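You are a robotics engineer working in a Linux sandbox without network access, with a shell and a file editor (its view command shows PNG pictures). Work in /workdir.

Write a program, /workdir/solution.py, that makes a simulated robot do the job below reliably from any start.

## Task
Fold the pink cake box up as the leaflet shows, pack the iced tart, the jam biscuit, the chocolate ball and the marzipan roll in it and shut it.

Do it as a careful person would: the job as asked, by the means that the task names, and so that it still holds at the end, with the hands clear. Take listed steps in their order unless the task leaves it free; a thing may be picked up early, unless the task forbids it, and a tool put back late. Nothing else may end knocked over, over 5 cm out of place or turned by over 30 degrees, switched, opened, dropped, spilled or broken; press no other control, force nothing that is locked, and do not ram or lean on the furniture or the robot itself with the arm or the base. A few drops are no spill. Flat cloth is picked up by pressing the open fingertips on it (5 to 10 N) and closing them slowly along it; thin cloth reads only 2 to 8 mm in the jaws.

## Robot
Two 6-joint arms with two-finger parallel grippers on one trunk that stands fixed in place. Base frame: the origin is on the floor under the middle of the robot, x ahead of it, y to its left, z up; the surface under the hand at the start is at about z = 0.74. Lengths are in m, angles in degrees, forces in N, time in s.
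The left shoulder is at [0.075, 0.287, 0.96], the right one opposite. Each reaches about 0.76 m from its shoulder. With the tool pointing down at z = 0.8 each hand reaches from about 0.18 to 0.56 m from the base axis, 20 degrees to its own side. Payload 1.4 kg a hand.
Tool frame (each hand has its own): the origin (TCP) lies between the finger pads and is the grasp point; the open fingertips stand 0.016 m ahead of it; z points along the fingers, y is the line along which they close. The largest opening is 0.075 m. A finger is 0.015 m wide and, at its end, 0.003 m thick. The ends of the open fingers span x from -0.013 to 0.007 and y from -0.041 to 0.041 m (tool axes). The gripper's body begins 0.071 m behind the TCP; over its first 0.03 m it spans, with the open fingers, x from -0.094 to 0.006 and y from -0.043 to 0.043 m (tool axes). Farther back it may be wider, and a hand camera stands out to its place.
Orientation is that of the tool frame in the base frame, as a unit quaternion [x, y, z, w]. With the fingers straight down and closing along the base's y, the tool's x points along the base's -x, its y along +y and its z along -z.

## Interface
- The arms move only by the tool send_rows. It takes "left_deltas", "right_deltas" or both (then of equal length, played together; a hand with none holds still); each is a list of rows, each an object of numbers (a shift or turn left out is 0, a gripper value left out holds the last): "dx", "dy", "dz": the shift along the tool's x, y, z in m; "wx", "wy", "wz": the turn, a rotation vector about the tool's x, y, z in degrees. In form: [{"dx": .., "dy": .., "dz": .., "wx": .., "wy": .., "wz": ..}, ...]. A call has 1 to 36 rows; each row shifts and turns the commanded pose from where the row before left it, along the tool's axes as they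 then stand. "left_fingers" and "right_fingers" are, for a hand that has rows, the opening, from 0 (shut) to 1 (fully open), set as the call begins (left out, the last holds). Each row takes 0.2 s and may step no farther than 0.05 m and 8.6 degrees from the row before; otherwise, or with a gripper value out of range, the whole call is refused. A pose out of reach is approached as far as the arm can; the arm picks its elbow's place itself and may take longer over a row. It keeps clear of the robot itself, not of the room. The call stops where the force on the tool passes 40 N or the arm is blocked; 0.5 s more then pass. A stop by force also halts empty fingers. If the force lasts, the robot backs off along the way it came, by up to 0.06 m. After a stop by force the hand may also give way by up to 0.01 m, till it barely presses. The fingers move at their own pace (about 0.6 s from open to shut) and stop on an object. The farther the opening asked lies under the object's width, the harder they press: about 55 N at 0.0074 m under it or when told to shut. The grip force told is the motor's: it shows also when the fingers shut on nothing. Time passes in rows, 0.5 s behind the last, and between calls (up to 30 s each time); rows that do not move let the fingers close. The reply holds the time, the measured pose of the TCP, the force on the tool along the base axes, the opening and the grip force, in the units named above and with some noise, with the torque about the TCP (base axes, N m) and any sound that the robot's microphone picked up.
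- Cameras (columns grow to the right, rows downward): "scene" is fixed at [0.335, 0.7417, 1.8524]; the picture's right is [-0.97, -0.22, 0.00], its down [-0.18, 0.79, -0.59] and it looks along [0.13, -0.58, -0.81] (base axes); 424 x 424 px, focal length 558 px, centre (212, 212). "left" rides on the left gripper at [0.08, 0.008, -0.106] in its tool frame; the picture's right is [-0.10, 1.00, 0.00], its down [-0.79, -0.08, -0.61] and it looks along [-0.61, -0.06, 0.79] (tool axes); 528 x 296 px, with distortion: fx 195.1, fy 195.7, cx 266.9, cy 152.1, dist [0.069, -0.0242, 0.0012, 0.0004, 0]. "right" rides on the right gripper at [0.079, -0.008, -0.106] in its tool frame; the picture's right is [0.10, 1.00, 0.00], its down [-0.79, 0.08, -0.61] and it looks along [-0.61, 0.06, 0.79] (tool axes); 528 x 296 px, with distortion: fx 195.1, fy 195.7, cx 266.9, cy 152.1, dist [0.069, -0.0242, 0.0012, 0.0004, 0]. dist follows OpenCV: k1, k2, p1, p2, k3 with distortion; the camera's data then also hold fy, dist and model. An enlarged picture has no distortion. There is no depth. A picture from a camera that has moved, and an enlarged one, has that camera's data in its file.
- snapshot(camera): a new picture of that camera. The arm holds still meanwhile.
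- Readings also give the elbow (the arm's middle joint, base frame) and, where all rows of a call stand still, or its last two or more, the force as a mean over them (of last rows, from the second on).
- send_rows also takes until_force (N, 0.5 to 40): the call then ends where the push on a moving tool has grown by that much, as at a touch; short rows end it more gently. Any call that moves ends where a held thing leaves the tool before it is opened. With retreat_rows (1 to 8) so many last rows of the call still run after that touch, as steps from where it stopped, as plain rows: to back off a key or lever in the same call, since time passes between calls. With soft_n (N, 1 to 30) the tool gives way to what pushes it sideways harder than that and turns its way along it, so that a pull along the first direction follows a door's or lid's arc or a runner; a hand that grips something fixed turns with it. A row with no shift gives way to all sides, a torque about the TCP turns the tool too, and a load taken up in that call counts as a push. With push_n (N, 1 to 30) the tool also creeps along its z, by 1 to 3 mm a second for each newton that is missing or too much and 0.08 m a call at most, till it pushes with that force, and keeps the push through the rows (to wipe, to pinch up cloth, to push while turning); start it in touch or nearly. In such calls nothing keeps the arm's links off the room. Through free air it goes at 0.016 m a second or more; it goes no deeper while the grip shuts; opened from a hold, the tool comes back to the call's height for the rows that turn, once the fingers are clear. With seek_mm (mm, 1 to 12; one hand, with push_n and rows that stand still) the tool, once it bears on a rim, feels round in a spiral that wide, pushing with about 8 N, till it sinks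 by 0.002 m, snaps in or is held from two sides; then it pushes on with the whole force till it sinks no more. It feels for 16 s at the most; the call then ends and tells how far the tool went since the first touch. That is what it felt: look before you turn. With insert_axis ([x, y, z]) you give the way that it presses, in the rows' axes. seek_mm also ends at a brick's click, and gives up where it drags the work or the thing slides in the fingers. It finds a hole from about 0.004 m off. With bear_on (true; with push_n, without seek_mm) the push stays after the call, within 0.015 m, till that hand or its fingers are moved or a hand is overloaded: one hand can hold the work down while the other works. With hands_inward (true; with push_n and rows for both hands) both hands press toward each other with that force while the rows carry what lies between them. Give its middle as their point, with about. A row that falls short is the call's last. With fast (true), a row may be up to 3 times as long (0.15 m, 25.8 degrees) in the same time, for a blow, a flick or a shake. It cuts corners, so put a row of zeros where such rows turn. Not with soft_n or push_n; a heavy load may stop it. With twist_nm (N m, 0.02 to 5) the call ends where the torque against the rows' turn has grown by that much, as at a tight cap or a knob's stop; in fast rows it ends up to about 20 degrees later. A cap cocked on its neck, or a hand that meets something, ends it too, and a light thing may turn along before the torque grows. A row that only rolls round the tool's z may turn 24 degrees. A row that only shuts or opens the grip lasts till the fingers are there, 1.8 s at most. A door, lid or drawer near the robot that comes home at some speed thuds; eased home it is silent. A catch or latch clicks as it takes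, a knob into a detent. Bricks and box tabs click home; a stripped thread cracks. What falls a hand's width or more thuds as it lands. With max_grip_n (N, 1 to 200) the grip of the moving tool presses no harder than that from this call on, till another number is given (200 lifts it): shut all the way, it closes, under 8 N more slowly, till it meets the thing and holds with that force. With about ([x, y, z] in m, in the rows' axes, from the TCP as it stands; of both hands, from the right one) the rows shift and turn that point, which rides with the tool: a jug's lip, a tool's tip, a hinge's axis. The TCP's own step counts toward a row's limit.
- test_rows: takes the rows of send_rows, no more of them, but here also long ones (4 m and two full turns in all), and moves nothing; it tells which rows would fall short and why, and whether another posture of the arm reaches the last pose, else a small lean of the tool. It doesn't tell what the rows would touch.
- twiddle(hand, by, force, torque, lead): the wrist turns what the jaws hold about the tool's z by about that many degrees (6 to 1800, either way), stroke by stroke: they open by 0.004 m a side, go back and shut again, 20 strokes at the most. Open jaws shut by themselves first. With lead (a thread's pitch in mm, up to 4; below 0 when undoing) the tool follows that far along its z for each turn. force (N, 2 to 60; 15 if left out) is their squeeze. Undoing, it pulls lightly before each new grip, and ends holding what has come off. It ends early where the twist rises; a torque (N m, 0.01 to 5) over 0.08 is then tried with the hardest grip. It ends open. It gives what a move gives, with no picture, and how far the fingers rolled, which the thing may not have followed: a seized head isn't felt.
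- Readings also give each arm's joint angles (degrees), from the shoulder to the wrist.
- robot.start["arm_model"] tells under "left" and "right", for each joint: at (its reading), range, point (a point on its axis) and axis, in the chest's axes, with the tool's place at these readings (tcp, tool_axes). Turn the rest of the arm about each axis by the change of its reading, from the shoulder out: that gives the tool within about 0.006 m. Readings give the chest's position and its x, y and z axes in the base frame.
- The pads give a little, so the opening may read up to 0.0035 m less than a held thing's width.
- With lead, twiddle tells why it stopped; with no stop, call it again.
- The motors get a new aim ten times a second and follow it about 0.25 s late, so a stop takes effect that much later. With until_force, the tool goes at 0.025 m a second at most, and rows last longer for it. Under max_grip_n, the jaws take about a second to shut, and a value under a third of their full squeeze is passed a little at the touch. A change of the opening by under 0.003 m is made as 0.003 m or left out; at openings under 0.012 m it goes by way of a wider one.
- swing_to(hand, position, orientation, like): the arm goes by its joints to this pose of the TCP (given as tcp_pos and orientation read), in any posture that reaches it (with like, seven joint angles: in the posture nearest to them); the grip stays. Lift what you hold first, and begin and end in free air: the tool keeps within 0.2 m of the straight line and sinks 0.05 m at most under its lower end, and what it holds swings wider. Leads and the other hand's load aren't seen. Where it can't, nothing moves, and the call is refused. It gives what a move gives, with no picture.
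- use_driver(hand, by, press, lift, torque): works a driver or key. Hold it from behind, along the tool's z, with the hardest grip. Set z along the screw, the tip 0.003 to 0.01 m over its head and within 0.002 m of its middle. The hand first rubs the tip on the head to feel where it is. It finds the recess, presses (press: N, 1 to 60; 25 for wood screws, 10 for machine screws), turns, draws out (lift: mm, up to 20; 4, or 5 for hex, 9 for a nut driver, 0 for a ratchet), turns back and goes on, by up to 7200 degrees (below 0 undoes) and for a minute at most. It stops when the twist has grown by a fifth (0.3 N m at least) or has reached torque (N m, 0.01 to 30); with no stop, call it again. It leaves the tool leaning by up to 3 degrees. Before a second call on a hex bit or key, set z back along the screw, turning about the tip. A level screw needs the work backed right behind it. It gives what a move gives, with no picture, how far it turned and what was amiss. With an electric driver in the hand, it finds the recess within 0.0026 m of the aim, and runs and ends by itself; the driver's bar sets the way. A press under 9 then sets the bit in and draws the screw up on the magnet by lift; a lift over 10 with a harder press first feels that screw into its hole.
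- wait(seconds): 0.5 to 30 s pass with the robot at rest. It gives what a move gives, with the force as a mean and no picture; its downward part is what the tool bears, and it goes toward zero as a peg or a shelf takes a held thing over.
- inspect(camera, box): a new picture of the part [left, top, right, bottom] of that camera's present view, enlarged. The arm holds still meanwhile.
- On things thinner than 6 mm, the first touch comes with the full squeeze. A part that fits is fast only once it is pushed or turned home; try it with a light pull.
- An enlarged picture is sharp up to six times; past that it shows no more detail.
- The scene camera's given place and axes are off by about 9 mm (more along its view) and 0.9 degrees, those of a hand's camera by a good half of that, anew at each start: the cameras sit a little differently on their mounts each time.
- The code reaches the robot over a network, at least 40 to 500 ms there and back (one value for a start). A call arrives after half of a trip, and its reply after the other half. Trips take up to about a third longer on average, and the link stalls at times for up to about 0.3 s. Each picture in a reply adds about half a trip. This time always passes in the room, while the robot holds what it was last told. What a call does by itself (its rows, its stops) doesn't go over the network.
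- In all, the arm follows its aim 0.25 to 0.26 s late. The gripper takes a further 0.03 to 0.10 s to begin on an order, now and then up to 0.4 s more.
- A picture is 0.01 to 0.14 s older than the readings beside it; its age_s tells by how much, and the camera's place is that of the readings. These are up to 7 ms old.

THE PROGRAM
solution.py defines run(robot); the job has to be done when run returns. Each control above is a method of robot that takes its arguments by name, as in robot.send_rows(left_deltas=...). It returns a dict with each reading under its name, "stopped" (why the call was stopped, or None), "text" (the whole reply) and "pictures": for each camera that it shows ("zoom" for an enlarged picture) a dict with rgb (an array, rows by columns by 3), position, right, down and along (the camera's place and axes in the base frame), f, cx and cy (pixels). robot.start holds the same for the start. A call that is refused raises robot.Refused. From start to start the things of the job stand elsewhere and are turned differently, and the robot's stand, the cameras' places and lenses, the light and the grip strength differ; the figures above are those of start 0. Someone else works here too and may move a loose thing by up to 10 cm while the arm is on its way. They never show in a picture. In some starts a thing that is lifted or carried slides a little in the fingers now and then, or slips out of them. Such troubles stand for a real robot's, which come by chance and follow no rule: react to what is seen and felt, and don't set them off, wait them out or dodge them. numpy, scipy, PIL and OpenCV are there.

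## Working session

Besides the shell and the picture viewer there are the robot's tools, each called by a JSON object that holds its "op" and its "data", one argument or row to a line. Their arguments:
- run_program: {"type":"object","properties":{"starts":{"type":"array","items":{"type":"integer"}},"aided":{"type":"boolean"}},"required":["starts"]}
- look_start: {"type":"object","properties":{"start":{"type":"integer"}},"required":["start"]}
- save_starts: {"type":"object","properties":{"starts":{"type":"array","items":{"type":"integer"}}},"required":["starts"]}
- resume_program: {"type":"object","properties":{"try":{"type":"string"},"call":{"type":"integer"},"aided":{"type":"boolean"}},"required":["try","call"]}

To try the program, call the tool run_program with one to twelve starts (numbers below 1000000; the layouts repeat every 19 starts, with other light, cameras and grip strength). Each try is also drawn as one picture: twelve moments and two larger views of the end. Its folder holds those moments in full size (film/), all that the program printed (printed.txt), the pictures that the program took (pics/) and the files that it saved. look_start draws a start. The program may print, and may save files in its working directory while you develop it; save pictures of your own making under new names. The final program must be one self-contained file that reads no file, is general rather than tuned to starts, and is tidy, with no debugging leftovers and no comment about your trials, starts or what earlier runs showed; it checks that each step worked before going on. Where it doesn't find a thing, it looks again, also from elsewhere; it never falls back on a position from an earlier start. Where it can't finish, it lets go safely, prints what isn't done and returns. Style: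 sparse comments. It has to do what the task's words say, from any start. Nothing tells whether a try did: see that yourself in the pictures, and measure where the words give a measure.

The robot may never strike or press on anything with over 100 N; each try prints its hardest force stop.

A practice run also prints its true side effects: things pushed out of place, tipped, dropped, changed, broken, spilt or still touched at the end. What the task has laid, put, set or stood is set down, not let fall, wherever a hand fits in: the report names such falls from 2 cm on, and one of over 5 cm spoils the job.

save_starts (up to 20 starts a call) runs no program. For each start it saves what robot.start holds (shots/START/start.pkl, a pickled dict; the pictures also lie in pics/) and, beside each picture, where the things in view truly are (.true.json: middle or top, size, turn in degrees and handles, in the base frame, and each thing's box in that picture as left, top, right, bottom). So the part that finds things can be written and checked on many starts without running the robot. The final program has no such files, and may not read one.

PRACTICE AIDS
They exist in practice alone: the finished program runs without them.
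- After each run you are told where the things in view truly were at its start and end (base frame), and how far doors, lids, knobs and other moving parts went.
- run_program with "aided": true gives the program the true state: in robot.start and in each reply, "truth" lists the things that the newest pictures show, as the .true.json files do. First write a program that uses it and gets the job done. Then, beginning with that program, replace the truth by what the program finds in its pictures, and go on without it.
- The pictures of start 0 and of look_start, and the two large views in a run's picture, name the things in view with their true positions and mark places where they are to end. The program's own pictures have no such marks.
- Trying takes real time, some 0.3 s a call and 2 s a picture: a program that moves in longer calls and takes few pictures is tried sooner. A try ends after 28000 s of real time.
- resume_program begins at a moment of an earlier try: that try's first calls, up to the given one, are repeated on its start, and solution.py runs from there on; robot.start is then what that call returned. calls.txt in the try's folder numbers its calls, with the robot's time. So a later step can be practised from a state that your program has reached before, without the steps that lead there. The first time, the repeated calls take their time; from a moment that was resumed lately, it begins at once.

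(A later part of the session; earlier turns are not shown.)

```bash
cd /workdir; cat src/c_rig.py src/d_hands.py
```

```text
# ---------------------------------------------------------------- the robot and what it knows

BOX, ANGLES = slice(0, 3), slice(3, 3 + len(FLAPS))
Fit = namedtuple('Fit', 'score inliers spill bare surprise state covariance')
FINGER_APEXES = np.array([[3, -38.75, -2.3], [3, 38.75, -2.3]])


class Arm:
    def __init__(self, name, start):
        self.name, self.side = name, 1 if name == 'left' else -1
        first = ANGLES.stop + (12 if self.side < 0 else 0)
        self.offsets, self.mount_errors = slice(first, first + 6), slice(first + 6, first + 12)
        self.read(start)
        self.command = self.sent = self.reading
        self.sag, self.drag, self.adrift = np.zeros(6), np.zeros(6), False
        self.looked_from = self.joints
        self.calibrations = 0
        (tip, R), picture = self.reading, Picture(start['pictures'][name])
        self.mount = R.T @ (picture.position - tip), R.T @ picture.axes

    def read(self, reply):
        R = Rotation.from_quat(reply[self.name + '_orientation']).as_matrix()
        self.reading = np.array(reply[self.name + '_tcp_pos']) * 1000 + R @ TIP, R
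        self.joints = inverse(self.side, *self.reading)
        self.width = reply[self.name + '_width'] * 1000

    def lead(self, pose):
        """Takes a pose as the next command; returns what to send so that sag and friction are made up for."""
        joints = inverse(self.side, *pose, REACH)
        self.drag = np.clip(self.drag + (joints - inverse(self.side, *self.command, REACH)) / 2, -JOINT_DRAG, JOINT_DRAG)
        self.command = pose
        return forward(self.side, np.clip(joints + self.sag + self.drag, JOINT_RANGE[:, 0] + 1, JOINT_RANGE[:, 1] - 1))

    def strain(self):
        return inverse(self.side, *self.sent) - self.joints - self.sag - self.drag

    def trim(self):
        """Learns the joints' sag while the hand bears on nothing, or after a stop where the robot's own command lies."""
        self.sag = self.sag + self.strain()
        if self.adrift or np.abs(self.sag).max() > 2.5:
            self.command, self.sent = self.reading, forward(self.side, self.joints + self.drag)
            self.sag, self.adrift = np.zeros(6), False

    def halt(self):
        self.command = self.sent = self.reading
        self.adrift = True

    def camera_mount(self, state):
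        errors = state[self.mount_errors]
        return self.mount[0] + errors[:3], turn(errors[3:]) @ self.mount[1]

    def camera(self, state, joints=None):
        tip, R = forward(self.side, (self.joints if joints is None else joints) + state[self.offsets])
        position, axes = self.camera_mount(state)
        return tip + R @ position, R @ axes


def box_frame(state):
    return vec(state[0], state[1], TABLE), rot(Z, state[2])


def box_view(state, position, axes):
    o, B = box_frame(state)
    return B.T @ (position - o), B.T @ axes


def assume(state, covariance, index, value, doubt):
    state[index] = value
    covariance[index, :] = covariance[:, index] = 0
    covariance[index, index] = doubt ** 2


def linearise(function, state, indices):
    value = function(state)
    J = np.zeros((len(value), len(state)))
    for i in indices:
        J[:, i] = (function(state + 0.01 * np.eye(len(state))[i]) - value) / 0.01
    return J


def rows_between(start, goal, step, swing):
    """Rows that take the fingertips straight to the goal, each with the pose it ends in."""
    (tip0, R0), (tip1, R1) = start, goal
    w = rotvec(R0.T @ R1)
    n = max(1, int(np.ceil(max(np.linalg.norm(tip1 - tip0) / step, np.linalg.norm(w) / swing))))
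    poses = [(tip0 + (tip1 - tip0) * k / n, R0 @ turn(w * k / n)) for k in range(n + 1)]
    rows = []
    for (a, A), (b, B) in zip(poses, poses[1:]):
        shift = A.T @ (b - B @ TIP - a + A @ TIP) / 1000
        rows.append((dict(zip(('dx', 'dy', 'dz', 'wx', 'wy', 'wz'), map(float, (*shift, *w / n)))), (b, B)))
    return rows


class Rig:
    """Keeps one Kalman estimate of the box's pose, its flaps' angles and each arm's joint and camera errors."""

    def __init__(self, robot):
        self.robot = robot
        self.left, self.right = self.arms = [Arm(name, robot.start) for name in ('left', 'right')]
        self.state = np.zeros(ANGLES.stop + 24)
        arm_errors = [1.2, 1.2, 1.2, 1.8, 1.8, 1.8, 4, 4, 4, 0.35, 0.35, 0.35]
        self.covariance = np.diag(vec(100, 100, 30, *[0.05] * len(FLAPS), *arm_errors * 2) ** 2)
        self.stopped, self.clicks, self.fixed = None, 0, set()

    def angle(self, flap):
        return self.state[ANGLES][FLAPS.index(flap)]

    def doubt(self, flap):
        return np.sqrt(np.diag(self.covariance)[ANGLES][FLAPS.index(flap)])

    def expect(self, flap, angle, doubt):
        assume(self.state, self.covariance, ANGLES.start + FLAPS.index(flap), angle, doubt)

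    def loosen(self, shift, yaw):
        self.covariance[BOX, BOX] += np.diag([shift, shift, yaw]) ** 2

    def angles(self, shape):
        return [shape.get(flap, angle) for flap, angle in zip(FLAPS, self.state[ANGLES])]

    def on(self, panel, point, shape=None):
        """Where a point of the flat blank lies in the box's frame, as it's folded now or with some other angles."""
        o, R = panel_frames(self.angles(shape or {}))[panel]
        return o + R @ point

    def to_world(self, point, R):
        o, B = box_frame(self.state)
        return o + B @ point, B @ R

    def pose(self, arm):
        """Where the fingertips truly are, in the base frame."""
        return forward(arm.side, arm.joints + self.state[arm.offsets])

    def where(self, arm, at=O):
        (o, B), (tip, R) = box_frame(self.state), self.pose(arm)
        return B.T @ (tip + R @ at - o)

    def aim_world(self, arm, point, R, force=O, at=O):
        """The command that brings the tool's point `at` there and lets it push with that force."""
        joints = inverse(arm.side, point - R @ at, R)
        torques = jacobian(arm.side, joints).T @ np.r_[force, np.cross(R @ at, force)]
        return forward(arm.side, joints - self.state[arm.offsets] + np.degrees(torques / JOINT_STIFFNESS))

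    def aim(self, arm, point, R, force=O, at=O):
        return self.aim_world(arm, *self.to_world(point, R), box_frame(self.state)[1] @ force, at)

    def push(self, arm):
        """The force that the joints' deflection tells of, in the box's axes."""
        weights = 1 / vec(6, 8, 7, 0.7, 0.7, 0.7)
        torques = JOINT_STIFFNESS * np.radians(arm.strain())
        J = jacobian(arm.side, arm.joints)[:3]
        return box_frame(self.state)[1].T @ np.linalg.lstsq(J.T * weights[:, None], weights * torques, rcond=None)[0]

    def take(self, reply):
        for arm in self.arms:
            arm.read(reply)
        self.stopped = reply['stopped'] or ('out of reach' if 'out of reach' in reply['text'] else None)
        self.clicks += reply['text'].count('click')
        return reply

    def run(self, paths, step=25, swing=7.5, openings=None, pause=0, **options):
        """Plays the arms' lists of commands together; tells whether they ran to their end."""
        plans = {}
        for arm, path in paths.items():
            plans[arm], path = [], [arm.lead(pose) for pose in path]
            for start, goal in zip([arm.sent] + path, path or [arm.sent]):
                plans[arm] += rows_between(start, goal, step, swing)
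        length = max(map(len, plans.values())) + pause
        for first in range(0, length, 36):
            arguments = dict(options)
            for arm, plan in plans.items():
                plan += [({'dx': 0.0}, plan[-1][1])] * (length - len(plan))
                arguments[arm.name + '_deltas'] = [row for row, _ in plan[first:first + 36]]
                arm.sent = plan[first:first + 36][-1][1]
            for arm, opening in (openings or {}).items():
                arguments[arm.name + '_fingers'] = float(np.clip(opening / 75, 0, 1))
            self.take(self.robot.send_rows(**arguments))
            if self.stopped:
                self.recover(plans)
                return False
        return True

    def recover(self, movers):
        """A stop takes the push off both hands; the one that only held something gets its push back."""
        reason = self.stopped
        holders = {arm: [arm.command] for arm in self.arms if arm not in movers and arm.name not in reason}
        for arm in movers if reason == 'out of reach' else self.arms:
            arm.halt()
        if reason != 'out of reach' and any(np.linalg.norm(path[0][0] - arm.reading[0]) > 12 for arm, path in holders.items()):
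            self.run(holders, step=12)
        self.stopped = reason

    def move(self, arm, *path, opening=None, **options):
        return self.run({arm: list(path)}, openings=None if opening is None else {arm: opening}, **options)

    def wait(self, seconds):
        self.take(self.robot.wait(seconds=seconds))

    def transit(self, arm, goal, height):
        """Commands that rise to a height over the table, swing over by the joints and come down on the goal."""
        def raised(tip, R):
            overhang = max(0, np.max(BALL_RADII[7:] - HAND_BALLS @ R[2]))
            return within_reach(arm.side, vec(*tip[:2], max(tip[2], TABLE + height + overhang)), R)

        ends = [raised(*arm.command), raised(*goal)]
        first, last = (inverse(arm.side, *pose) for pose in ends)
        path = [ends[0]]
        n = int(np.ceil(max(np.abs(last - first).max() / 14, np.linalg.norm(ends[1][0] - ends[0][0]) / 70, 1)))
        path += [raised(*forward(arm.side, first + (last - first) * k / n)) for k in range(1, n + 1)]
        return [pose for before, pose in zip([arm.command] + path, path + [goal])
                if np.linalg.norm(pose[0] - before[0]) + np.linalg.norm(pose[1] - before[1]) > 1e-3]

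    def snapshot(self, arm):
        picture = Picture(self.robot.snapshot(camera=arm.name)['pictures'][arm.name])
        R = picture.axes @ arm.mount[1].T
        arm.joints = inverse(arm.side, picture.position - R @ arm.mount[0], R)
        moved = np.minimum(np.abs(arm.joints - arm.looked_from) / 25, 1)
        self.covariance[arm.offsets, arm.offsets] += np.diag(0.04 * moved + 0.002)
        arm.looked_from = arm.joints
        if not self.stopped:
            arm.trim()
        if arm.width > 74 and arm.calibrations < 4:
            self.calibrate(arm, picture)
        return self.mask_hands(arm, picture)

    def mask_hands(self, arm, picture):
        position, axes = arm.camera(self.state)
        for each in self.arms:
            tip, R = self.pose(each)
            hulls = [tip + hull @ R.T for hull in hand_hulls(each.width)]
            if each is not arm:
                balls = arm_balls(each.side, each.joints + self.state[each.offsets])
                hulls += [centre + 1.3 * radius * np.r_[np.eye(3), -np.eye(3)] for centre, radius in zip(balls, BALL_RADII[:12])]
            picture.hide([(hull - position) @ axes for hull in hulls], 5 if each is arm else 12)
        return picture

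    def update(self, function, indices, value, doubt, gate):
        """Corrects the estimate by a measured value of a function of it, unless that is too far off."""
        J = linearise(function, self.state, indices)
        spread, surprise = J @ self.covariance @ J.T + doubt ** 2 * np.eye(len(J)), value - function(self.state)
        if surprise @ np.linalg.solve(spread, surprise) > gate:
            return False
        gain = self.covariance @ J.T @ np.linalg.inv(spread)
        self.state = self.state + gain @ surprise
        self.covariance = self.covariance - gain @ J @ self.covariance
        return True

    def feel_table(self, arm, at, height):
        """Learns from a light touch at a known height."""
        def level(state):
            tip, R = forward(arm.side, arm.joints + state[arm.offsets])
            return (tip + R @ at)[2:] - TABLE

        self.note(f'touch {level(self.state)[0] - height:.1f}')
        self.update(level, np.r_[arm.offsets], height, 1, 30)

    def calibrate(self, arm, picture):
        """Learns how the camera sits from where it sees the open fingertips."""
        def apexes(state):
            position, axes = arm.camera_mount(state)
            return picture.project((FINGER_APEXES - position) @ axes).ravel()

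        seen = picture.fingertips(picture.project((FINGER_APEXES - arm.mount[0]) @ arm.mount[1]))
        if seen is not None:
            arm.calibrations += self.update(apexes, np.r_[arm.mount_errors], seen.ravel(), 0.8, 20)

    def view(self, arm, state=None):
        """The camera's pose in the box's frame."""
        state = self.state if state is None else state
        return box_view(state, *arm.camera(state))

    def fit(self, arm, picture, state, covariance, spans=(20, 12, 6, 4, 3, 3)):
        """Corrects an estimate by a picture and rates the result."""
        position, axes = self.view(arm, state)

        def seen(other):
            p, R = self.view(arm, other)
            return np.r_[p - position, rotvec(R @ axes.T), other[ANGLES] - state[ANGLES]]

        J = linearise(seen, state, np.r_[BOX, ANGLES, arm.offsets, arm.mount_errors])
        spread = J @ covariance @ J.T + np.diag(np.r_[[0.3] * 3, [0.1] * 3, [0.01] * len(FLAPS)]) ** 2
        change, left, inliers = fit_box(picture, position, axes, state[ANGLES], spread, spans)
        mask = picture.silhouette(position + change[:3], turn(change[3:6]) @ axes, state[ANGLES] + change[6:])
        core = cv2.erode(mask, np.ones((5, 5), np.uint8)) > 0
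        around = cv2.dilate(mask, np.ones((41, 41), np.uint8)) > cv2.dilate(mask, np.ones((7, 7), np.uint8))
        patches = cv2.connectedComponents(np.uint8(picture.pink))[1]
        joined = np.isin(patches, np.unique(patches[picture.pink & core]))
        pink = max(np.sum(picture.pink & core), 1)
        spill, bare = np.sum(joined & around) / pink, np.sum((picture.evidence < 0) & core) / pink
        surprise = change @ np.linalg.solve(spread, change)
        gain, shift = covariance @ J.T @ np.linalg.inv(spread), 0 * state
        for _ in range(5):
            shift = gain @ (change - seen(state + shift) + J @ shift)
        return Fit(inliers + np.sum(picture.evidence * mask, dtype=int) / 25 - surprise / 2, inliers, spill, bare, surprise,
                   state + shift, covariance - gain @ (spread - left) @ gain.T)

    def refit(self, arm, picture, guess, shift, yaw, flaps=()):
        """Fits from a rough guess of the box's pose and of some flaps' angles."""
        state, covariance = self.state.copy(), self.covariance + np.diag(self.play(2.5)) ** 2
        for i, doubt in zip([0, 1, 2] + [ANGLES.start + FLAPS.index(flap) for flap in flaps], [shift, shift, yaw] + [10] * len(flaps)):
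            assume(state, covariance, i, guess[i], doubt)
        fit = self.fit(arm, picture, state, covariance, (30, 20, 12, 6, 4, 3, 3))
        return fit._replace(score=fit.score - 15)

    def search(self, arm, picture, reach, yaws, *more):
        """Fits for a box that may lie anywhere around."""
        views = [(picture, *arm.camera(self.state))] + [(each, each.position, each.axes) for each in more]
        return [self.refit(arm, picture, pose, 20, 8) for pose in search_box(views, self.state[ANGLES], self.state[BOX], reach, yaws)]

    def reshape(self, arm, picture, best, flaps):
        """Betters a poor fit by trying flaps at all sorts of angles, one after the other."""
        changed = set()
        for flap, angle in product(flaps * 2, range(-46, 93, 23)):
            if flap not in self.fixed and (angle >= 0 or flap == 'lid') and (best.spill > 0.004 or best.bare > 0.02):
                guess = best.state.copy()
                guess[ANGLES.start + FLAPS.index(flap)] = angle
                fit = self.refit(arm, picture, guess, 12, 4, changed | {flap})
                if fit.score > best.score + 15:
                    best, changed = fit, changed | {flap}
        return best

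    def play(self, degrees):
        """A doubt for each entry of the state that is the angle of a bent flap which nothing holds."""
        doubts = np.zeros(len(self.state))
        doubts[ANGLES] = [degrees * (abs(self.angle(flap)) > 4 and flap not in self.fixed) for flap in FLAPS]
        return doubts

    def adopt(self, fits):
        self.best = best = max(fits, key=lambda fit: fit.score)
        if best.inliers < 25 or best.spill > 0.06:
            return False
        self.state, self.covariance = best.state, best.covariance
        return True

    def look(self, arm, flap=None, angles=(None,), doubt=5):
        """Updates the estimate from a new picture, trying each of several angles for a flap."""
        return self.judge(arm, self.snapshot(arm), flap, angles, doubt)

    def judge(self, arm, picture, flap, angles, doubt):
        self.covariance += np.diag(self.play(1)) ** 2
        fits = []
        for angle in angles:
            state, covariance = self.state.copy(), self.covariance.copy()
            if flap:
                assume(state, covariance, ANGLES.start + FLAPS.index(flap), angle, doubt)
            fits.append(self.fit(arm, picture, state, covariance))
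        best = max(fits, key=lambda fit: fit.score)
        if best.inliers < 45 or best.spill > 0.015 or best.surprise > 30:
            fits += self.search(arm, picture, 132, self.state[2] + np.arange(-48, 49, 6))
        return self.adopt(fits)
# ---------------------------------------------------------------- moves; poses are in the box's frame unless named otherwise

FREE_NEAR, FREE_FAR, FREE_RIGHT = 180, 628, 32
SURVEY_PLACES = (330, 190), (330, 330), (400, 60), (430, 220)


def hand(yaw, toward=X, lean=0):
    """Tool axes, fingers down: the camera behind the heading yaw, the tips swung by lean toward a direction."""
    return rot(np.cross(toward, Z), lean) @ rot(Z, yaw) @ DOWN


def pad(R, direction, opening=75):
    """The tool's point at the end of the finger pad that lies toward a direction."""
    return np.sign(R[:, 1] @ direction) * opening / 2 * Y


def lower_corner(R):
    return np.clip(-60 * R[2, 0], -5, 5) * X


def astride(inward, camera_side, skew=0):
    """Tool axes, on the flat blank, with a pad on each face of the card and the fingers pointing inward."""
    return rot(Z, skew) @ np.c_[camera_side, np.cross(inward, camera_side), inward]


def family(flap):
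    return [flap] + [name for child, panel in PANELS.items() if panel[0] == flap for name in family(child)]


class Hands(Rig):
    def note(self, *a):
        pass

    def rim(self):
        return place(self.state[ANGLES], RIM, RIM_OWNER)[0]

    def held(self, panel, point, R, shape=None):
        """The pose of a hand that holds a panel at a point of the flat blank."""
        o, F = panel_frames(self.angles(shape or {}))[panel]
        return o + F @ point, F @ R

    def go(self, arm, *poses, force=O, at=O, **options):
        return self.move(arm, *[self.aim(arm, *pose, force, at) for pose in poses], **options)

    def travel(self, arm, goal, opening):
        height = max(self.rim()[:, 2].max(), 40) + 30
        return self.move(arm, *self.transit(arm, goal, height), opening=opening, step=40, swing=8.2)

    def park(self, arm):
        self.travel(arm, (vec(300, 460 if arm is self.left else -300, 950), DOWN), None)

    def confirm(self, arm, *guesses):
        if not self.look(arm, *guesses):
            raise Failure('the box does not look as it should')

    def peer(self, arm, point, R, *guesses, at=O):
        """Goes to a pose by the box with open fingers and looks at it from there."""
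        self.travel(arm, within_reach(arm.side, *self.aim(arm, point, R, at=at)), 75)
        self.confirm(arm, *guesses)

    def hover(self, arm, point, R, *guesses, at=O):
        """Peers until the box is found where it was expected."""
        for _ in range(4):
            self.peer(arm, point, R, *guesses, at=at)
            if np.linalg.norm(self.where(arm, at) - point) < 15:
                return
        raise Failure(f'the {arm.name} hand does not get to the box')

    def survey(self, flaps=()):
        """Searches the table for the box from above, from several places if need be; the flaps named may stand anyhow."""
        arm = self.left
        for x, y in SURVEY_PLACES:
            self.travel(arm, within_reach(1, vec(x, y, 960), hand(0, X, -15)), 75)
            scene, picture = Picture(self.robot.snapshot(camera='scene')['pictures']['scene']), self.snapshot(arm)
            self.state[:2] = 400, y
            best = max(self.search(arm, picture, 192, np.arange(-180, 180, 8), scene),
                       key=lambda fit: fit.score + scene.agreement(*box_view(fit.state, scene.position, scene.axes), fit.state[ANGLES]) / 25)
            if self.adopt([self.reshape(arm, picture, best, flaps)]):
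                self.note('found', arm)
                return
        raise Failure('the box is not to be found')

    def clear_hands(self):
        for arm in self.arms:
            if self.pose(arm)[0][2] < TABLE + 195:
                self.move(arm, self.aim_world(arm, *self.pose(arm)), opening=min(75, arm.width + 22), max_grip_n=200, pause=3)
                self.withdraw(arm, 70)
            self.park(arm)

    def astray(self, pose):
        return np.linalg.norm(self.state[:2] - pose[:2]) > 30 or abs(self.state[2] - pose[2]) > 12

    def pin(self, arm, spot, R, force=12):
        """Holds the card down with the shut fingers."""
        at = lower_corner(R)
        self.hover(arm, spot - 95 * R[:, 2], R, at=at)
        self.go(arm, (spot - 85 * R[:, 2], R), at=at, opening=0, pause=1)
        self.go(arm, (spot - 13 * R[:, 2], R), at=at, step=20)
        touch, pressed = (self.aim(arm, spot + CARD * Z, R, -f * Z, at)[0] for f in (0, force))
        force *= 132 / max(132, np.linalg.norm(pressed - touch))
        self.go(arm, (spot + CARD * Z, R), at=at, step=5)
        self.move(arm, *[self.aim(arm, spot + CARD * Z, R, -f * force * Z, at) for f in (0.33, 0.67, 1)], step=12)

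    def withdraw(self, arm, distance=85, opening=None):
        """Lets off any push and draws the hand back along its fingers."""
        tip, R = self.pose(arm)
        back = within_reach(arm.side, *self.aim_world(arm, tip - distance * R[:, 2], R))
        self.move(arm, self.aim_world(arm, tip, R), back, opening=opening)

    def in_free_area(self, x, y, yaw):
        """The nearest pose at which the box keeps off the robot, the tray and the leaflet."""
        reach = self.rim() @ rot(Z, yaw).T
        x = max(min(x, FREE_FAR - reach[:, 0].max()), FREE_NEAR - reach[:, 0].min())
        return vec(x, max(y, FREE_RIGHT - reach[:, 1].min()), yaw)

    def carry(self, arm, pose, goal, force=O):
        """Takes the box along to a pose (x, y, yaw) with a hand that holds it."""
        start, path = self.state[BOX].copy(), []
        for share in np.linspace(0, 1, 2 + int(abs(goal[2] - start[2]) / 12)):
            self.state[BOX] = self.in_free_area(*(start + share * (goal - start)))
            path.append(self.aim(arm, *pose, force))
        self.move(arm, *path, step=14, swing=5, pause=1)
        self.loosen(5, 3)

    def drag(self, goal, force):
        """Slides the flat blank's middle to a place (x, y)."""
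        arm, R = self.left, hand(-self.state[2])
        self.pin(arm, O, R, force)
        spot, pull = self.where(arm) * [1, 1, 0] + CARD * Z, O
        self.state[:2] = goal
        for _ in range(4):
            self.go(arm, (spot + pull, R), force=-force * Z, step=12, pause=1)
            lag = (spot - self.where(arm)) * [1, 1, 0]
            if np.linalg.norm(lag) < 6:
                break
            pull = pull + lag
        self.withdraw(arm)
        self.loosen(10, 5)
```

```bash
cd /workdir; cat src/e_fold.py
```

```text
# ---------------------------------------------------------------- folding

BACK_POSE, EARS_POSE = vec(403, 174, 75), vec(370, 230, 2)
# For each ear, as its sweep begins and ends: the hand's heading, where it leans and how far, and the tips' height.
SWEEPS = {
    'left front ear': ((80, -40, 22, 18), (75, -125, 22, 19)),
    'left back ear': ((-68, -70, 50, 24), (-68, -70, 32, 24)),
    'right front ear': ((100, 65, 38, 18), (55, 110, 30, 20)),
    'right back ear': ((68, 70, 50, 24), (68, 70, 32, 24)),
}


def sprung(angle):
    """Where a crease comes to rest after it was held at an angle."""
    return 0.634 * angle - 5


class Folder(Hands):
    def check_grip(self, arm, flap):
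        if not 0.4 < arm.width < 8:
            raise Failure(f'the {flap} is not in the fingers')

    def check_fold(self, flap, least):
        if self.angle(flap) < least:
            raise Failure(f'the {flap} does not stay folded')

    def place_blank(self):
        for force in (6, 10, 12, 12, 12, 12):
            goal = self.in_free_area(420, 200 if self.state[2] > -12 else 280, self.state[2])[:2]
            if np.linalg.norm(self.state[:2] - goal) < 25:
                return
            self.drag(goal, force)
            self.survey()
        raise Failure('the blank does not slide into place')

    def pinch(self, arm, flap, edge, outward, camera_side, press=18, squeeze=16, tilt=31):
        """Bends a flat flap up: one finger stands on the panel behind it, the other takes its edge along."""
        tilted = lambda angle: rot(np.cross(outward, Z), angle) @ hand(bearing(-camera_side))
        middle = lambda height: self.on(flap, edge, {flap: 0.85 * self.angle(flap)}) * [1, 1, 0] - 33 * outward + height * Z
        R = tilted(-1.2)
        self.hover(arm, middle(60), R)
        self.go(arm, (middle(10), R), step=15)
        self.look(arm)
        self.go(arm, (middle(CARD / 2), R), force=-5 * Z, step=5, pause=1)
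        self.feel_table(arm, O, CARD / 2)
        self.go(arm, (middle(CARD / 2), R), force=-press * Z, step=5)
        self.move(arm, opening=54 - np.clip(self.angle(flap) - 8, 0, 20) / 2, max_grip_n=squeeze)
        at = pad(R, -outward, arm.width + 2)
        anchor = self.where(arm, at) * [1, 1, 0] + CARD * Z
        self.go(arm, (anchor, tilted(tilt)), force=-press * Z, at=at, swing=8)
        self.note('tilted', arm, at)
        self.go(arm, (anchor + 2 * Z, tilted(tilt)), at=at, opening=75, max_grip_n=200)
        self.go(arm, (anchor + 45 * Z, tilted(tilt / 2)), at=at)
        self.loosen(9, 2)
        self.peer(arm, middle(125), tilted(20), flap, self.angle(flap) + vec(3, 12), 4)
        self.note('rest', arm, at)

    def lift_flap(self, flap, edge, outward, camera_side, enough):
        for count in range(8):
            self.pinch(self.left, flap, edge, outward, camera_side)
            if self.angle(flap) > enough * min(1, 1.2 - count / 10):
                return
        raise Failure(f'the {flap} does not come off the table')

    def scoop(self, arm, flap, edge, A, opening=44):
        """Slides a finger under a flap that stands off the table and grips it; returns the point held."""
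        angle = np.clip(self.angle(flap) * 1.25 + 25, 50, 85)
        R = self.held(flap, edge, A, {flap: angle})[1]
        outward = np.cross(Z, PANELS[flap][2])
        at = pad(R, outward, opening) + lower_corner(R)
        self.hover(arm, self.on(flap, edge) + 15 * outward + 35 * Z, R, at=at)
        overlap = min(22, (self.on(flap, edge)[2] - 4.5) / -R[2, 2])
        under = self.on(flap, edge) + overlap * R[:, 2]
        self.go(arm, (under + 16 * outward + 10 * Z, R), at=at, opening=opening, step=15)
        self.go(arm, (under + 16 * outward, R), (under - 2 * outward, R), at=at, step=6)
        self.note('under', arm, at)
        point = edge + overlap * A[:, 2]
        self.go(arm, self.held(flap, point, A, {flap: angle}), opening=0, step=12, pause=1)
        self.expect(flap, angle, 5)
        self.loosen(4, 2)
        self.note(f'gripped {overlap:.0f} {arm.width:.2f}', arm)
        self.check_grip(arm, flap)
        return point

    def shift_box(self, goal):
        """Carries the box by its front wall to a pose (x, y, yaw)."""
        arm, grip = self.left, self.held('front', vec(-90, 0, 0), astride(X, Y), {'front': 90})
        self.hover(arm, grip[0] + 50 * Z, grip[1])
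        self.go(arm, grip, step=15)
        self.move(arm, opening=0)
        self.carry(arm, (grip[0] + 2 * Z, grip[1]), goal)
        self.go(arm, grip, force=-2 * Z)
        self.move(arm, opening=75)
        self.peer(arm, grip[0] + 70 * Z, grip[1])

    def sweep_ear(self, arm, ear, top=150, push=1.5):
        """Takes an ear round with the shut fingers until it's bent well past the right angle."""
        side, end = arm.side, 1 if 'back' in ear else -1
        start = min(self.angle(ear), 90) - 8
        first, last = vec(*SWEEPS[ear][0]), vec(*SWEEPS[ear][1])

        def pose(angle):
            *axes, height = first + (last - first) * np.clip((angle - 20) / 90, 0, 1)
            return self.on(ear, vec((HALF_DEPTH + height) * end, 130.5 * side, -11), {ear: angle}), \
                hand(axes[0], heading(axes[1]), axes[2])

        def inward(angle):
            return unit(self.on(ear, Z, {ear: angle}) - self.on(ear, O, {ear: angle}))

        tip, R = pose(start)
        self.hover(arm, tip - 60 * R[:, 2], R)
        self.go(arm, (tip - 50 * R[:, 2], R), opening=0, pause=1)
        self.go(arm, (tip, R), step=12)
        self.note('behind', arm)
        self.move(arm, *[self.aim(arm, *pose(a), push * min(a / 90, 1) * inward(a)) for a in np.linspace(start + 10, top, 14)], step=10)
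        self.note('swept', arm)
        self.wait(6)
        self.note('held', arm)
        self.go(arm, *map(pose, np.linspace(top, 80, 5)))
        tip, R = pose(80)
        self.go(arm, (tip + 60 * Z, R))
        wall = PANELS[ear][0]
        self.expect(wall, self.angle(wall) - 4, 4)
        self.loosen(2, 1)
        self.peer(arm, vec(30 - 20 * end, 110 * side, 130), hand(-68 * side, heading(-70 * side), 25), ear, (86, 3), 3)
        self.note('rest', arm)
        return self.angle(ear) > 45

    def fold_ear(self, arm, ear):
        if self.angle(ear) < 70 and not any(self.sweep_ear(arm, ear) for _ in range(3)):
            raise Failure(f'the {ear} does not fold in')

    def fold_front(self):
        """Stands the front wall up, turns the box by it to where the wrist has room, and bends it well over."""
        if self.angle('front') > 70:
            return
        arm = self.left
        self.place_blank()
        for side in (1,) if self.state[2] > -12 else (-1, 1):
            edge, A = vec(-110.5, 30 * side, 0), astride(X, side * Y)
            if self.angle('front') < 36:
                self.lift_flap('front', edge, -X, side * Y, 36)
            point = self.scoop(arm, 'front', edge, A)
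            at = lambda angle: self.held('front', point, A, {'front': angle})
            self.go(arm, *map(at, np.linspace(self.angle('front'), 90, 3)), force=-8 * Z, step=10)
            self.expect('front', 90, 3)
            self.carry(arm, (self.where(arm) + 3 * Z, at(90)[1]), BACK_POSE if side > 0 else vec(370, 240, 22))
            self.note('carried', arm)
            top = 145 if side > 0 else 100
            self.go(arm, *map(at, np.linspace(90, top, 12)), force=-10 * Z, step=10)
            self.note('over', arm)
            self.wait(8)
            self.go(arm, *map(at, np.linspace(top, 90, 6)), force=-4 * Z)
            self.move(arm, opening=75)
            self.withdraw(arm)
            self.expect('front', sprung(top), 1)
            self.loosen(3, 2)
            self.confirm(arm)
            self.note('front done', arm)
        self.check_fold('front', 70)

    def fold_back(self):
        """Takes the lid round by its wing, and the back wall with it, while the other hand holds the floor down."""
        if self.angle('back') > 62:
            return
        arm, A, edge = self.left, astride(-Y, -X, -20), vec(180, 125.5, 0)
        if self.astray(BACK_POSE):
            self.shift_box(BACK_POSE)
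        if self.on('left wing', edge)[2] < 16:
            self.lift_flap('left wing', edge, Y, -X, 20)
        self.pin(self.right, vec(-10, -40, 0), hand(0, X, 30), 17)
        point = self.scoop(arm, 'left wing', vec(166, 125.5, 0), A)
        at = lambda back, lid: self.held('left wing', point, A, {'back': back, 'lid': lid, 'left wing': 65})
        lid = lambda back: np.interp(back, [0, 25, 50, 90, 120, 144], [0, -30, -55, -70, -76, -80])
        self.move(arm, *[self.aim(arm, *at(b, lid(b)), (5 + (b > 75)) * rot(Y, -b) @ Z) for b in np.linspace(0, 144, 16)], step=8)
        self.note('over', arm)
        self.wait(12)
        self.note('held', arm)
        self.go(arm, *[at(90 + 54 * s, -42 - 38 * s) for s in (0.75, 0.5, 0.25, 0)], step=10)
        tip, R = at(90, -42)
        self.move(arm, opening=50)
        self.go(arm, (tip - 40 * R[:, 2], R))
        self.move(arm, opening=75)
        for flap, angle, doubt in (('back', 76, 5), ('lid', -37, 6), ('left wing', 35, 4),
                                   ('left back ear', -3, 4), ('right back ear', -3, 4)):
            self.expect(flap, angle, doubt)
        self.loosen(7, 3)
        self.confirm(arm)
        self.note('back done', arm)
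        self.check_fold('back', 62)
        self.withdraw(self.right)
        self.park(self.right)

    def fold_left_ears(self):
        left, right = self.arms
        self.shift_box(EARS_POSE)
        self.park(left)
        self.pin(right, vec(10, -50, 0), hand(-30, heading(30), 30))
        for ear in ('left front ear', 'left back ear'):
            self.fold_ear(left, ear)
        self.withdraw(right)
        self.park(right)

    def stand_front(self, arm):
        """Nudges the front wall upright, so that its ears sink below the side walls' tops."""
        R = hand(70, Y, 25)
        outside = lambda gap, z=35: (vec(-HALF_DEPTH - 4 - gap, -45, z), R)
        self.travel(arm, self.aim(arm, *outside(25, 75)), 0)
        self.go(arm, outside(25), step=15)
        self.go(arm, outside(0), force=2 * X, step=6, pause=3)
        self.note('stood', arm)
        self.go(arm, outside(15), outside(15, 75))
        self.expect('front', 86, 3)

    def fold_right_side(self):
        left, right = self.arms
        if self.angle('right outer') > 82:
            return self.count_locked(right)
        if self.astray(EARS_POSE):
            self.shift_box(EARS_POSE)
        self.pin(left, vec(0, 50, 0), hand(-75, heading(-90), 35))
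        for ear in ('right front ear', 'right back ear'):
            self.fold_ear(right, ear)
        self.stand_front(right)
        self.raise_side(right)
        self.withdraw(left)
        self.hold_ear(left)
        self.loosen(5, 3)
        self.hover(right, vec(-5, -150, 105), hand(0, X, 15))
        self.roll_side(right)
        self.lock_side(right)
        self.withdraw(left, opening=34)
        self.loosen(3, 2)

    def fold_left_side(self):
        left, right = self.arms
        if self.angle('left outer') > 82:
            return self.count_locked(left)
        if right.width > 10 or self.where(right)[2] > HEIGHT:
            self.grip_wall(right)
        self.raise_side(left)
        if self.where(left)[2] > 120:
            self.hover(left, vec(-5, 150, 105), hand(0, X, 15))
        self.roll_side(left)
        self.lock_side(left)
        self.leave_wall(left)
        for flap, angle, doubt in (('left wing', 15, 12), ('right wing', 0, 8), ('lid', -41, 8), ('tuck', 0, 4)):
            self.expect(flap, angle, doubt)
        self.loosen(3, 2)
        self.peer(left, vec(20, 110, 170), hand(0, X, 30))
        self.leave_wall(right)
        self.park(right)

    def grip_wall(self, arm):
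        tip, R = vec(-12, 88 * arm.side, 28), hand(0, X, 15)
        self.hover(arm, tip + 60 * Z, R)
        self.go(arm, (tip, R), opening=40, step=15)
        self.move(arm, opening=0)
        return tip, R

    def leave_wall(self, arm):
        self.go(arm, (self.where(arm), hand(0, X, 15)))
        self.move(arm, opening=30)
        self.withdraw(arm)
        self.move(arm, opening=75)

    def lift_side(self, arm):
        for slant in (3, 6, 1, 4, 8, None):
            if self.on(arm.name + ' inner', vec(0, 197 * arm.side, 0))[2] > 15:
                return
            if slant:
                self.lift_edge(arm, slant)
        raise Failure(f'the {arm.name} side does not come off the table')

    def lift_edge(self, arm, slant, push=8):
        """Raises a side flap's free edge by pushing a pad against it and drawing it up."""
        side, name = arm.side, arm.name
        inward = -side * Y

        def aim(y, z, force=O, tilt=slant):
            R = rot(X, -tilt * side) @ hand(0, X, tilt / 2)
            return self.aim(arm, vec(0, y * side, z), R, force, pad(R, side * Y))

        R = rot(X, -8 * side) @ hand(0)
        at = pad(R, side * Y)
        self.hover(arm, vec(0, 205 * side, 70), R, at=at)
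        self.move(arm, aim(203, 14), step=15)
        self.look(arm)
        self.move(arm, aim(202, 0, -8 * Z), aim(197, 0, push * inward - 8 * Z), aim(197, 0, push * inward - 3 * Z), step=4)
        self.move(arm, aim(197, 5, push * inward + Z), step=2)
        self.move(arm, aim(193, 18, 3.5 * inward + Z), aim(177, 37, 2.5 * inward + Z, 6), aim(150, 50, 2 * inward + Z, 12), step=5)
        self.note('lifted', arm, at)
        self.wait(2)
        self.move(arm, aim(190, 50, O, 12), aim(215, 70, O, 12))
        for part, angle, doubt in (('outer', 1, 1.5), ('top', 33, 10), ('inner', 6, 4)):
            self.expect(f'{name} {part}', angle, doubt)
        self.look(arm, name + ' top', (35, 15, 0), 7)
        self.note('rest', arm, at)

    def raise_side(self, arm):
        """Takes the outer wall up with a pad under the inner one and holds it till its crease has set."""
        side, name = arm.side, arm.name
        if self.angle(name + ' outer') > 35:
            return
        self.lift_side(arm)
        R = rot(X, -35 * side) @ hand(0, X, 10)
        at = pad(R, side * Y, 56)
        aim = lambda y, z, force=O: self.aim(arm, vec(0, y * side, z), R, force, at)

        def arc(angle, force=1.5):
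            y, z, _ = vec(91, 0, 0) + 69 * heading(angle)
            return aim(y, z, force * rot(X, side * angle) @ Z)

        _, y, z = np.abs(self.on(name + ' inner', vec(0, 197.2 * side, 0)))
        low = max(z - 26, 4)
        y -= 0.7 * (z - low)
        if self.where(arm)[2] > 120:
            self.travel(arm, aim(y + 32, low + 60), 75)
        self.move(arm, aim(y + 32, low + 25), aim(y + 16, low), opening=56, step=12)
        self.note('before', arm, at)
        self.move(arm, aim(y, low), *map(arc, (16, 30)), step=5)
        self.note('under', arm, at)
        self.move(arm, *map(arc, (45, 60, 75, 88, 97)), step=7)
        self.note('up', arm, at)
        self.wait(6)
        self.move(arm, arc(75, 0), arc(50, 0), aim(175, 60), aim(205, 80))
        for part, angle, doubt in (('outer', 47, 6), ('top', 31, 5), ('inner', 7, 3)):
            self.expect(f'{name} {part}', angle, doubt)
        self.confirm(arm)
        self.note('rest', arm, at)
        self.check_fold(name + ' outer', 25)

    def hold_ear(self, arm, lean=35):
        """Holds the back wall by its ear, just short of upright: any farther and it gets under the side wall's top."""
        final = vec(26, 88 * arm.side, 24), hand(0, X, lean)

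        def pose(back):
            Q = rot(-Y, back - 90)
            return HALF_DEPTH * X + Q @ (final[0] - HALF_DEPTH * X), Q @ final[1]

        tip, R = pose(min(self.angle('back'), 85))
        self.hover(arm, tip - 55 * R[:, 2], R)
        self.go(arm, (tip - 45 * R[:, 2], R), opening=34, pause=1)
        self.go(arm, (tip, R), step=12)
        self.move(arm, opening=0)
        self.note('ear gripped', arm)
        self.move(arm, self.aim(arm, *pose(82), -3 * Z), self.aim(arm, *pose(91), -6 * Z), step=5, pause=1)
        self.go(arm, (self.where(arm) + pose(87)[0] - pose(92)[0], pose(87)[1]), step=3, pause=2)
        self.expect('back', 87, 2)
        self.note('ear down', arm)

    def fork_wall(self, arm, y, z, tilt, opening):
        """The pose astride a side wall that has the outer fingertip at (y, z)."""
        R = rot(X, -arm.side * tilt) @ hand(0, X, 15)
        return vec(-8, arm.side * y, z) - R @ pad(R, arm.side * Y, opening), R

    def roll_side(self, arm):
        """Takes the flap over the ears with one finger while the other backs the outer wall."""
        forks = lambda *stages: [self.fork_wall(arm, *stage, 48) for stage in stages]
        self.clicks = 0
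        self.go(arm, *forks((212, 76, 30), (202, 48, 30)), opening=48)
        self.note('behind', arm)
        self.go(arm, *forks((180, 50, 30), (149, 58, 35), (114, 56, 40)), step=8)
        self.note('115', arm)
        self.go(arm, *forks((102, 47, 42), (96, 41, 34), (93, 35, 24)), step=5)
        self.note('180', arm)
        self.go(arm, self.fork_wall(arm, 91, 36, 19, 37), opening=37, step=5, max_grip_n=30)
        self.note('narrow', arm)

    def lock_side(self, arm):
        """Strokes the inner wall down, squeezes its tabs over their slots and drags them home with a light grip."""
        self.go(arm, self.fork_wall(arm, 90, 36, 12, 26), opening=26, step=5, max_grip_n=30, pause=1)
        self.go(arm, self.fork_wall(arm, 89, 28, 3, 26), self.fork_wall(arm, 89, 20, 0, 26), force=-2 * Z, step=4, pause=1)
        self.note('stroked', arm)
        y = 91.5
        for height in (20, 26, 26, 14, 26, 26):
            self.go(arm, self.fork_wall(arm, y, height, 0, 15), opening=15, step=6, pause=1, max_grip_n=200)
            self.go(arm, self.fork_wall(arm, y, height, 0, 6), force=-2 * Z, opening=0, max_grip_n=18, pause=3)
            self.note('squeezed', arm)
            if arm.width > 8:
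                self.move(arm, opening=0, max_grip_n=200, pause=1)
                self.note('hard', arm)
            y, z = np.abs(self.where(arm)[1:]) + (3, 0)
            self.move(arm, opening=0, max_grip_n=7, pause=2)
            self.move(arm, self.aim(arm, *self.fork_wall(arm, y, z, 0, 6), -7 * Z),
                      self.aim(arm, *self.fork_wall(arm, y, 5, 0, 6), -13 * Z), step=5, pause=3)
            self.note('slid', arm)
            if self.clicks:
                break
            self.go(arm, self.fork_wall(arm, y, 4, 0, 6), opening=15, max_grip_n=200)
        self.move(arm, opening=0, max_grip_n=200)
        if not self.clicks:
            for part in ('outer', 'top', 'inner'):
                self.expect(f'{arm.name} {part}', 65, 15)
            raise Failure(f'the {arm.name} tabs do not click')
        self.count_locked(arm)

    def count_locked(self, arm):
        for part in ('outer', 'top', 'inner', 'front ear', 'back ear'):
            self.expect(f'{arm.name} {part}', 90, 0.5)
            self.fixed.add(f'{arm.name} {part}')
        self.expect('front', 87, 1.5)
        self.expect('back', 88, 1.5)
        if {'left outer', 'right outer'} <= self.fixed:
            for wall in ('front', 'back'):
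                self.expect(wall, 89, 0.7)
                self.fixed.add(wall)
```

```bash
cd /workdir; cat src/f_pack.py; cat src/h_job.py
```

```text
# ---------------------------------------------------------------- packing; cakes are kept track of in the base frame

GRIP_HEIGHT, CARRY_HEIGHT, CAKE_GRIP = 2, 80, 4.5
PACK_POSE = vec(335, 140, 38)
TRAY_VIEWS = ((420, -230, 80), (470, -190, 0), (330, -200, 0), (420, -120, 80), (420, -330, 70), (400, 20, 60))
Plan = namedtuple('Plan', 'room lean take give goal')


def leaning(yaw, lean):
    return hand(yaw, heading(yaw), lean)


def arm_room(arm, tip, R):
    """How far a pose in the base frame is from the joints' ends (degrees) and from the robot's body (2 mm)."""
    joints = inverse(arm.side, tip, R)
    balls, radii = arm_balls(arm.side, joints)[3:], BALL_RADII[3:]
    return min(joint_margin(joints), np.min(balls[:, 0] - radii - np.where(balls[:, 2] - radii < 905, 164, 125)) / 2)


def cake_outline(name, find):
    cake = CAKES[name]
    ends = [O] if find.axis is None else [20 * heading(find.axis), -20 * heading(find.axis)]
    return np.vstack([find.foot + end + cake.width / 2 * RING + 0.7 * cake.height * Z for end in ends])


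class Packer(Folder):
    def __init__(self, robot):
        super().__init__(robot)
        self.cakes, self.packed, self.places, self.surveys = {}, [], [], 0

    def set_box(self):
        """Takes the box by its left wall to where the right hand reaches all of its floor."""
        arm = self.left
        tip, R = self.grip_wall(arm)
        self.carry(arm, (tip + Z, R), PACK_POSE)
        self.move(arm, opening=40)
        self.withdraw(arm)
        self.move(arm, opening=75)
        self.confirm(arm)
        self.note('set', arm)
        self.park(arm)

    def spot(self, name, share=1):
        return vec(*self.state[:2], FLOOR) + share * rot(Z, self.state[2]) @ vec(*CAKES[name].spot, 0)

    def inside_box(self, point):
        o, B = box_frame(self.state)
        return np.all(np.abs((point - o) @ B)[:2] < (HALF_DEPTH, HALF_WIDTH))

    def sight(self, name, picture, around, reach):
        """The best match for a cake on the tray or the table near a place, or in the box."""
        camera, others = self.right.camera(self.state), [find.foot for find in self.cakes.values()] + [O]
        finds = [Find(0, around, None)]
        for level, centre, span, doubt in ((TRAY, around, reach, 0), (TABLE, around, reach, 0.08), (FLOOR, self.state, 90, 0.08)):
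            find = find_cake(picture, *camera, name, vec(*centre[:2], level), span)
            if self.inside_box(find.foot) == (level == FLOOR) and cdist([find.foot], others).min() > 36:
                finds.append(find._replace(score=find.score - doubt))
        return max(finds, key=attrgetter('score'))

    def survey_cakes(self, name):
        """Searches for the cakes from above until the one named is found."""
        for _ in TRAY_VIEWS:
            x, y, yaw = TRAY_VIEWS[self.surveys % len(TRAY_VIEWS)]
            self.surveys += 1
            self.travel(self.right, within_reach(-1, vec(x, y, 940), leaning(yaw, -12)), 75)
            picture = self.snapshot(self.right)
            for (sure, near), each in product(((0.66, np.inf), (0.53, 190)), CAKES):
                if each not in self.cakes:
                    find = self.sight(each, picture, vec(420, y + 30, TABLE), 270)
                    if find.score > sure and cdist([find.foot], self.places + [O]).min() < near:
                        self.cakes[each] = find
                        self.places += [find.foot] * int(find.foot[2] == TRAY)
            if name in self.cakes:
                return
        raise Failure(f'the {name} is not to be found')

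    def plan(self, name, goals, headings):
        """The lean, the goal and the headings at both ends that leave the right hand most room."""
        cake, find, (o, B) = CAKES[name], self.cakes[name], box_frame(self.state)
        card = o + np.r_[self.rim(), place(self.state[ANGLES], FACE, FACE_OWNER)[0]] @ B.T
        things = np.vstack([card[card[:, 2] > TABLE + 4]] + [cake_outline(*item) for item in self.cakes.items() if item[0] != name])

        def room(foot, yaw, lean, opening):
            R, tip = leaning(yaw, lean), foot + GRIP_HEIGHT * Z
            least = min(arm_room(self.right, tip, R), arm_room(self.right, tip + 70 * Z, R),
                        *[2 * hand_distance((things - tip - rise * Z) @ R, opening).min() + 12 for rise in (0, 30)])
            return min(least, 12) + least / 20

        plans = []
        for lean in range(-20, 45, 4):
            yaws = range(-120, 131, 10) if find.axis is None else (find.axis, find.axis + 180)
            here, take = max((room(find.foot, yaw, lean, min(75, cake.width + 26)), yaw) for yaw in yaws)
            for goal in goals:
                there, give = max((room(goal, yaw, lean, cake.width + 4), yaw) for yaw in headings)
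                plans.append(Plan(min(here, there) - abs(lean - 22) / 10, lean, take, give, goal))
        return max(plans, key=attrgetter('room'))

    def next_move(self, name):
        """Plans a cake's way into the box, or else to a handier place on the tray."""
        turns = np.arange(-30, 61, 10) if self.cakes[name].axis is None else 90
        plans = [self.plan(name, [self.spot(name)], np.atleast_1d(self.state[2] + turns))]
        if plans[0].room < 1:
            taken = [find.foot for find in self.cakes.values()]
            free = [goal for goal in self.places + [vec(*np.mean(self.places, 0)[:2], TRAY)] if cdist([goal], taken).min() > 60]
            plans += [self.plan(name, free, range(-90, 91, 30))] if free else []
        return max(plans, key=attrgetter('room'))

    def recheck(self, name, reach, sure=0.6):
        """Looks at a cake again; tells whether it still stands about where it was thought to."""
        before = self.cakes.pop(name)
        picture = self.snapshot(self.right)
        find = find_cake(picture, *self.right.camera(self.state), name, before.foot, reach)
        if find.score < sure:
            find = max(find, self.sight(name, picture, before.foot, 120), key=attrgetter('score'))
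        self.note(f'saw {find.score:.2f} {(find.foot - before.foot)} {find.axis}')
        if find.score < min(sure, 0.52):
            return False
        self.cakes[name] = find
        return np.linalg.norm(find.foot - before.foot) < reach

    def holding(self, name):
        return 0.65 * CAKES[name].width < self.right.width < CAKES[name].width + 2

    def pick(self, name, plan):
        """Takes a cake up by its sides; returns the tool's point at its foot, or None."""
        arm, cake = self.right, CAKES[name]
        corner = lower_corner(leaning(0, plan.lean))

        def aim(height, force=O):
            _, foot, axis = self.cakes[name]
            yaw = plan.take if axis is None else plan.take + wrap(axis - plan.take, 180)
            R = leaning(yaw, plan.lean)
            return self.aim_world(arm, foot + heading(yaw) + (height - R[2] @ corner) * Z, R, force)

        self.travel(arm, aim(80), 75)
        if not self.recheck(name, 40):
            return None
        self.move(arm, aim(52), step=15)
        if not self.recheck(name, 15):
            return None
        (eye, axes), find = arm.camera(self.state), self.cakes[name]
        ray = axes.T @ (find.foot + 15 * Z - eye)
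        self.move(arm, aim(52), aim(8), step=10, opening=min(75, cake.width + 26))
        self.move(arm, aim(0, -6 * Z), step=4, pause=1)
        self.feel_table(arm, corner, find.foot[2] - TABLE)
        eye, axes = arm.camera(self.state, arm.looked_from)
        middle = eye + axes @ ray * (find.foot[2] + 15 - eye[2]) / (axes[2] @ ray)
        self.cakes[name] = find._replace(foot=vec(*middle[:2], find.foot[2]))
        self.move(arm, aim(GRIP_HEIGHT), step=5, pause=1)
        self.note(f'before {self.cakes[name].foot - self.pose(arm)[0]}')
        self.move(arm, opening=0, max_grip_n=CAKE_GRIP, pause=6)
        tip, R = self.pose(arm)
        along, offset = unit(R[:, 0] * [1, 1, 0]), self.cakes[name].foot - tip
        foot = R.T @ (np.clip(offset @ along, -2, 4) * along + offset[2] * Z)
        self.note(f'offset {offset @ along:.1f} {offset @ R[:, 1]:.1f} {offset[2]:.1f}')
        self.note(f'grip {foot}', arm)
        if self.holding(name):
            self.move(arm, aim(30), step=12)
        return foot if self.holding(name) else None

    def bring(self, name, R, foot):
        """Carries a cake over its spot in the box; tells whether the box is there to take it."""
        arm = self.right
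        aim = lambda: self.aim_world(arm, self.spot(name) + CARRY_HEIGHT * Z, R, at=foot)
        for _ in range(3):
            above = aim()
            self.move(arm, *self.transit(arm, above, CARRY_HEIGHT), step=25, swing=7)
            if not self.holding(name) or not self.look(arm) or self.astray(PACK_POSE):
                return False
            if np.linalg.norm(aim()[0] - above[0]) < 15:
                return True
        return False

    def put(self, name, plan, foot):
        """Sets a cake down at its goal, or back where it was; tells whether it stayed in the fingers till then."""
        arm, yaw, goals = self.right, plan.give, [plan.goal]
        aim = lambda goal, height: self.aim_world(arm, goal + height * Z, leaning(yaw, plan.lean), at=foot)
        packing = plan.goal[2] == FLOOR
        if packing and self.bring(name, leaning(yaw, plan.lean), foot):
            goals = [self.spot(name, share) for share in (1, 0.85, 0.7)]
            self.move(arm, aim(goals[0], 62), step=10)
        elif self.holding(name):
            if packing:
                yaw, goals = plan.take, [self.cakes[name].foot]
            self.move(arm, *self.transit(arm, aim(goals[0], 45), CARRY_HEIGHT if packing else 45), step=25, swing=7)
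        if not self.holding(name):
            return False
        self.move(arm, aim(goals[0], 30), step=8, pause=1)
        self.snapshot(arm)
        for goal in goals:
            self.move(arm, aim(goal, 30), aim(goal, -2), step=6, pause=1)
            self.note('down', arm, foot)
            if self.where(arm, foot)[2] < goal[2] - TABLE + 5:
                break
        held = self.holding(name)
        self.move(arm, opening=CAKES[name].width + 4, max_grip_n=200, pause=1)
        self.move(arm, aim(goal, 85), step=12)
        self.move(arm, opening=75)
        self.loosen(3, 2)
        self.cakes[name] = Find(1, goal, None if self.cakes[name].axis is None else yaw)
        if packing and goal[2] != FLOOR:
            raise Failure('the box is not where it was')
        return held

    def pack_cake(self, name):
        for _ in range(8):
            if self.astray(PACK_POSE):
                self.park(self.right)
                self.set_box()
            for each in self.packed:
                self.cakes[each] = self.cakes[each]._replace(foot=self.spot(each))
            if name not in self.cakes:
                self.survey_cakes(name)
            if np.linalg.norm(self.cakes[name].foot - self.spot(name)) < 21:
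                return self.packed.append(name)
            plan = self.next_move(name)
            self.note(f'{name} plan {np.rint(plan[:4])}')
            foot = self.pick(name, plan)
            if foot is not None and self.put(name, plan, foot):
                self.recheck(name, 14, 0.3)
            elif self.right.width < 74:
                self.move(self.right, opening=min(75, CAKES[name].width + 20), max_grip_n=200)
                self.cakes.pop(name, None)
        raise Failure(f'the {name} does not get into the box')

    def pack(self):
        for name in CAKES:
            if name not in self.packed:
                self.pack_cake(name)
        self.park(self.right)




# ---------------------------------------------------------------- the job

# Each step, in words, and the flaps whose angles are in doubt after it has gone wrong.
STEPS = (
    (Closer.survey, 'finding the blank', ()),
    (Closer.fold_front, 'the front wall', ('front',)),
    (Closer.fold_back, 'the back wall', ('back', 'lid', 'left wing')),
    (Closer.fold_left_ears, 'the left ears', ('left front ear', 'left back ear', 'front', 'back', 'lid')),
    (Closer.fold_right_side, 'the right ears and side wall', ('right outer', 'right top', 'right inner', 'right front ear', 'right back ear')),
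    (Closer.fold_left_side, 'the left side wall', ('left outer', 'left top', 'left inner', 'left front ear', 'left back ear')),
    (Closer.pack, 'packing the cakes', ('lid', 'left wing')),
    (Closer.shut, 'shutting the lid', ('lid', 'tuck', 'left wing', 'right wing')),
)


def attempt(job, step, flaps):
    """Does a step; after a failure it lets go, sees how the box stands and takes the step up from there."""
    for tries in range(1, 4):
        try:
            if tries > 1:
                job.clear_hands()
                job.survey(flaps)
            return step(job)
        except (Failure, job.robot.Refused, ValueError) as failure:
            if tries == 3:
                raise Failure(failure)
            print(f'Once more, as {failure}.')


def run(robot):
    job = Closer(robot)
    job.park(job.right)
    for done, (step, _, flaps) in enumerate(STEPS):
        try:
            attempt(job, step, flaps)
        except Failure as failure:
            print(f'Giving up, as {failure}. Not done:', ', '.join(words for _, words, _ in STEPS[done:]))
            break
    job.clear_hands()
```

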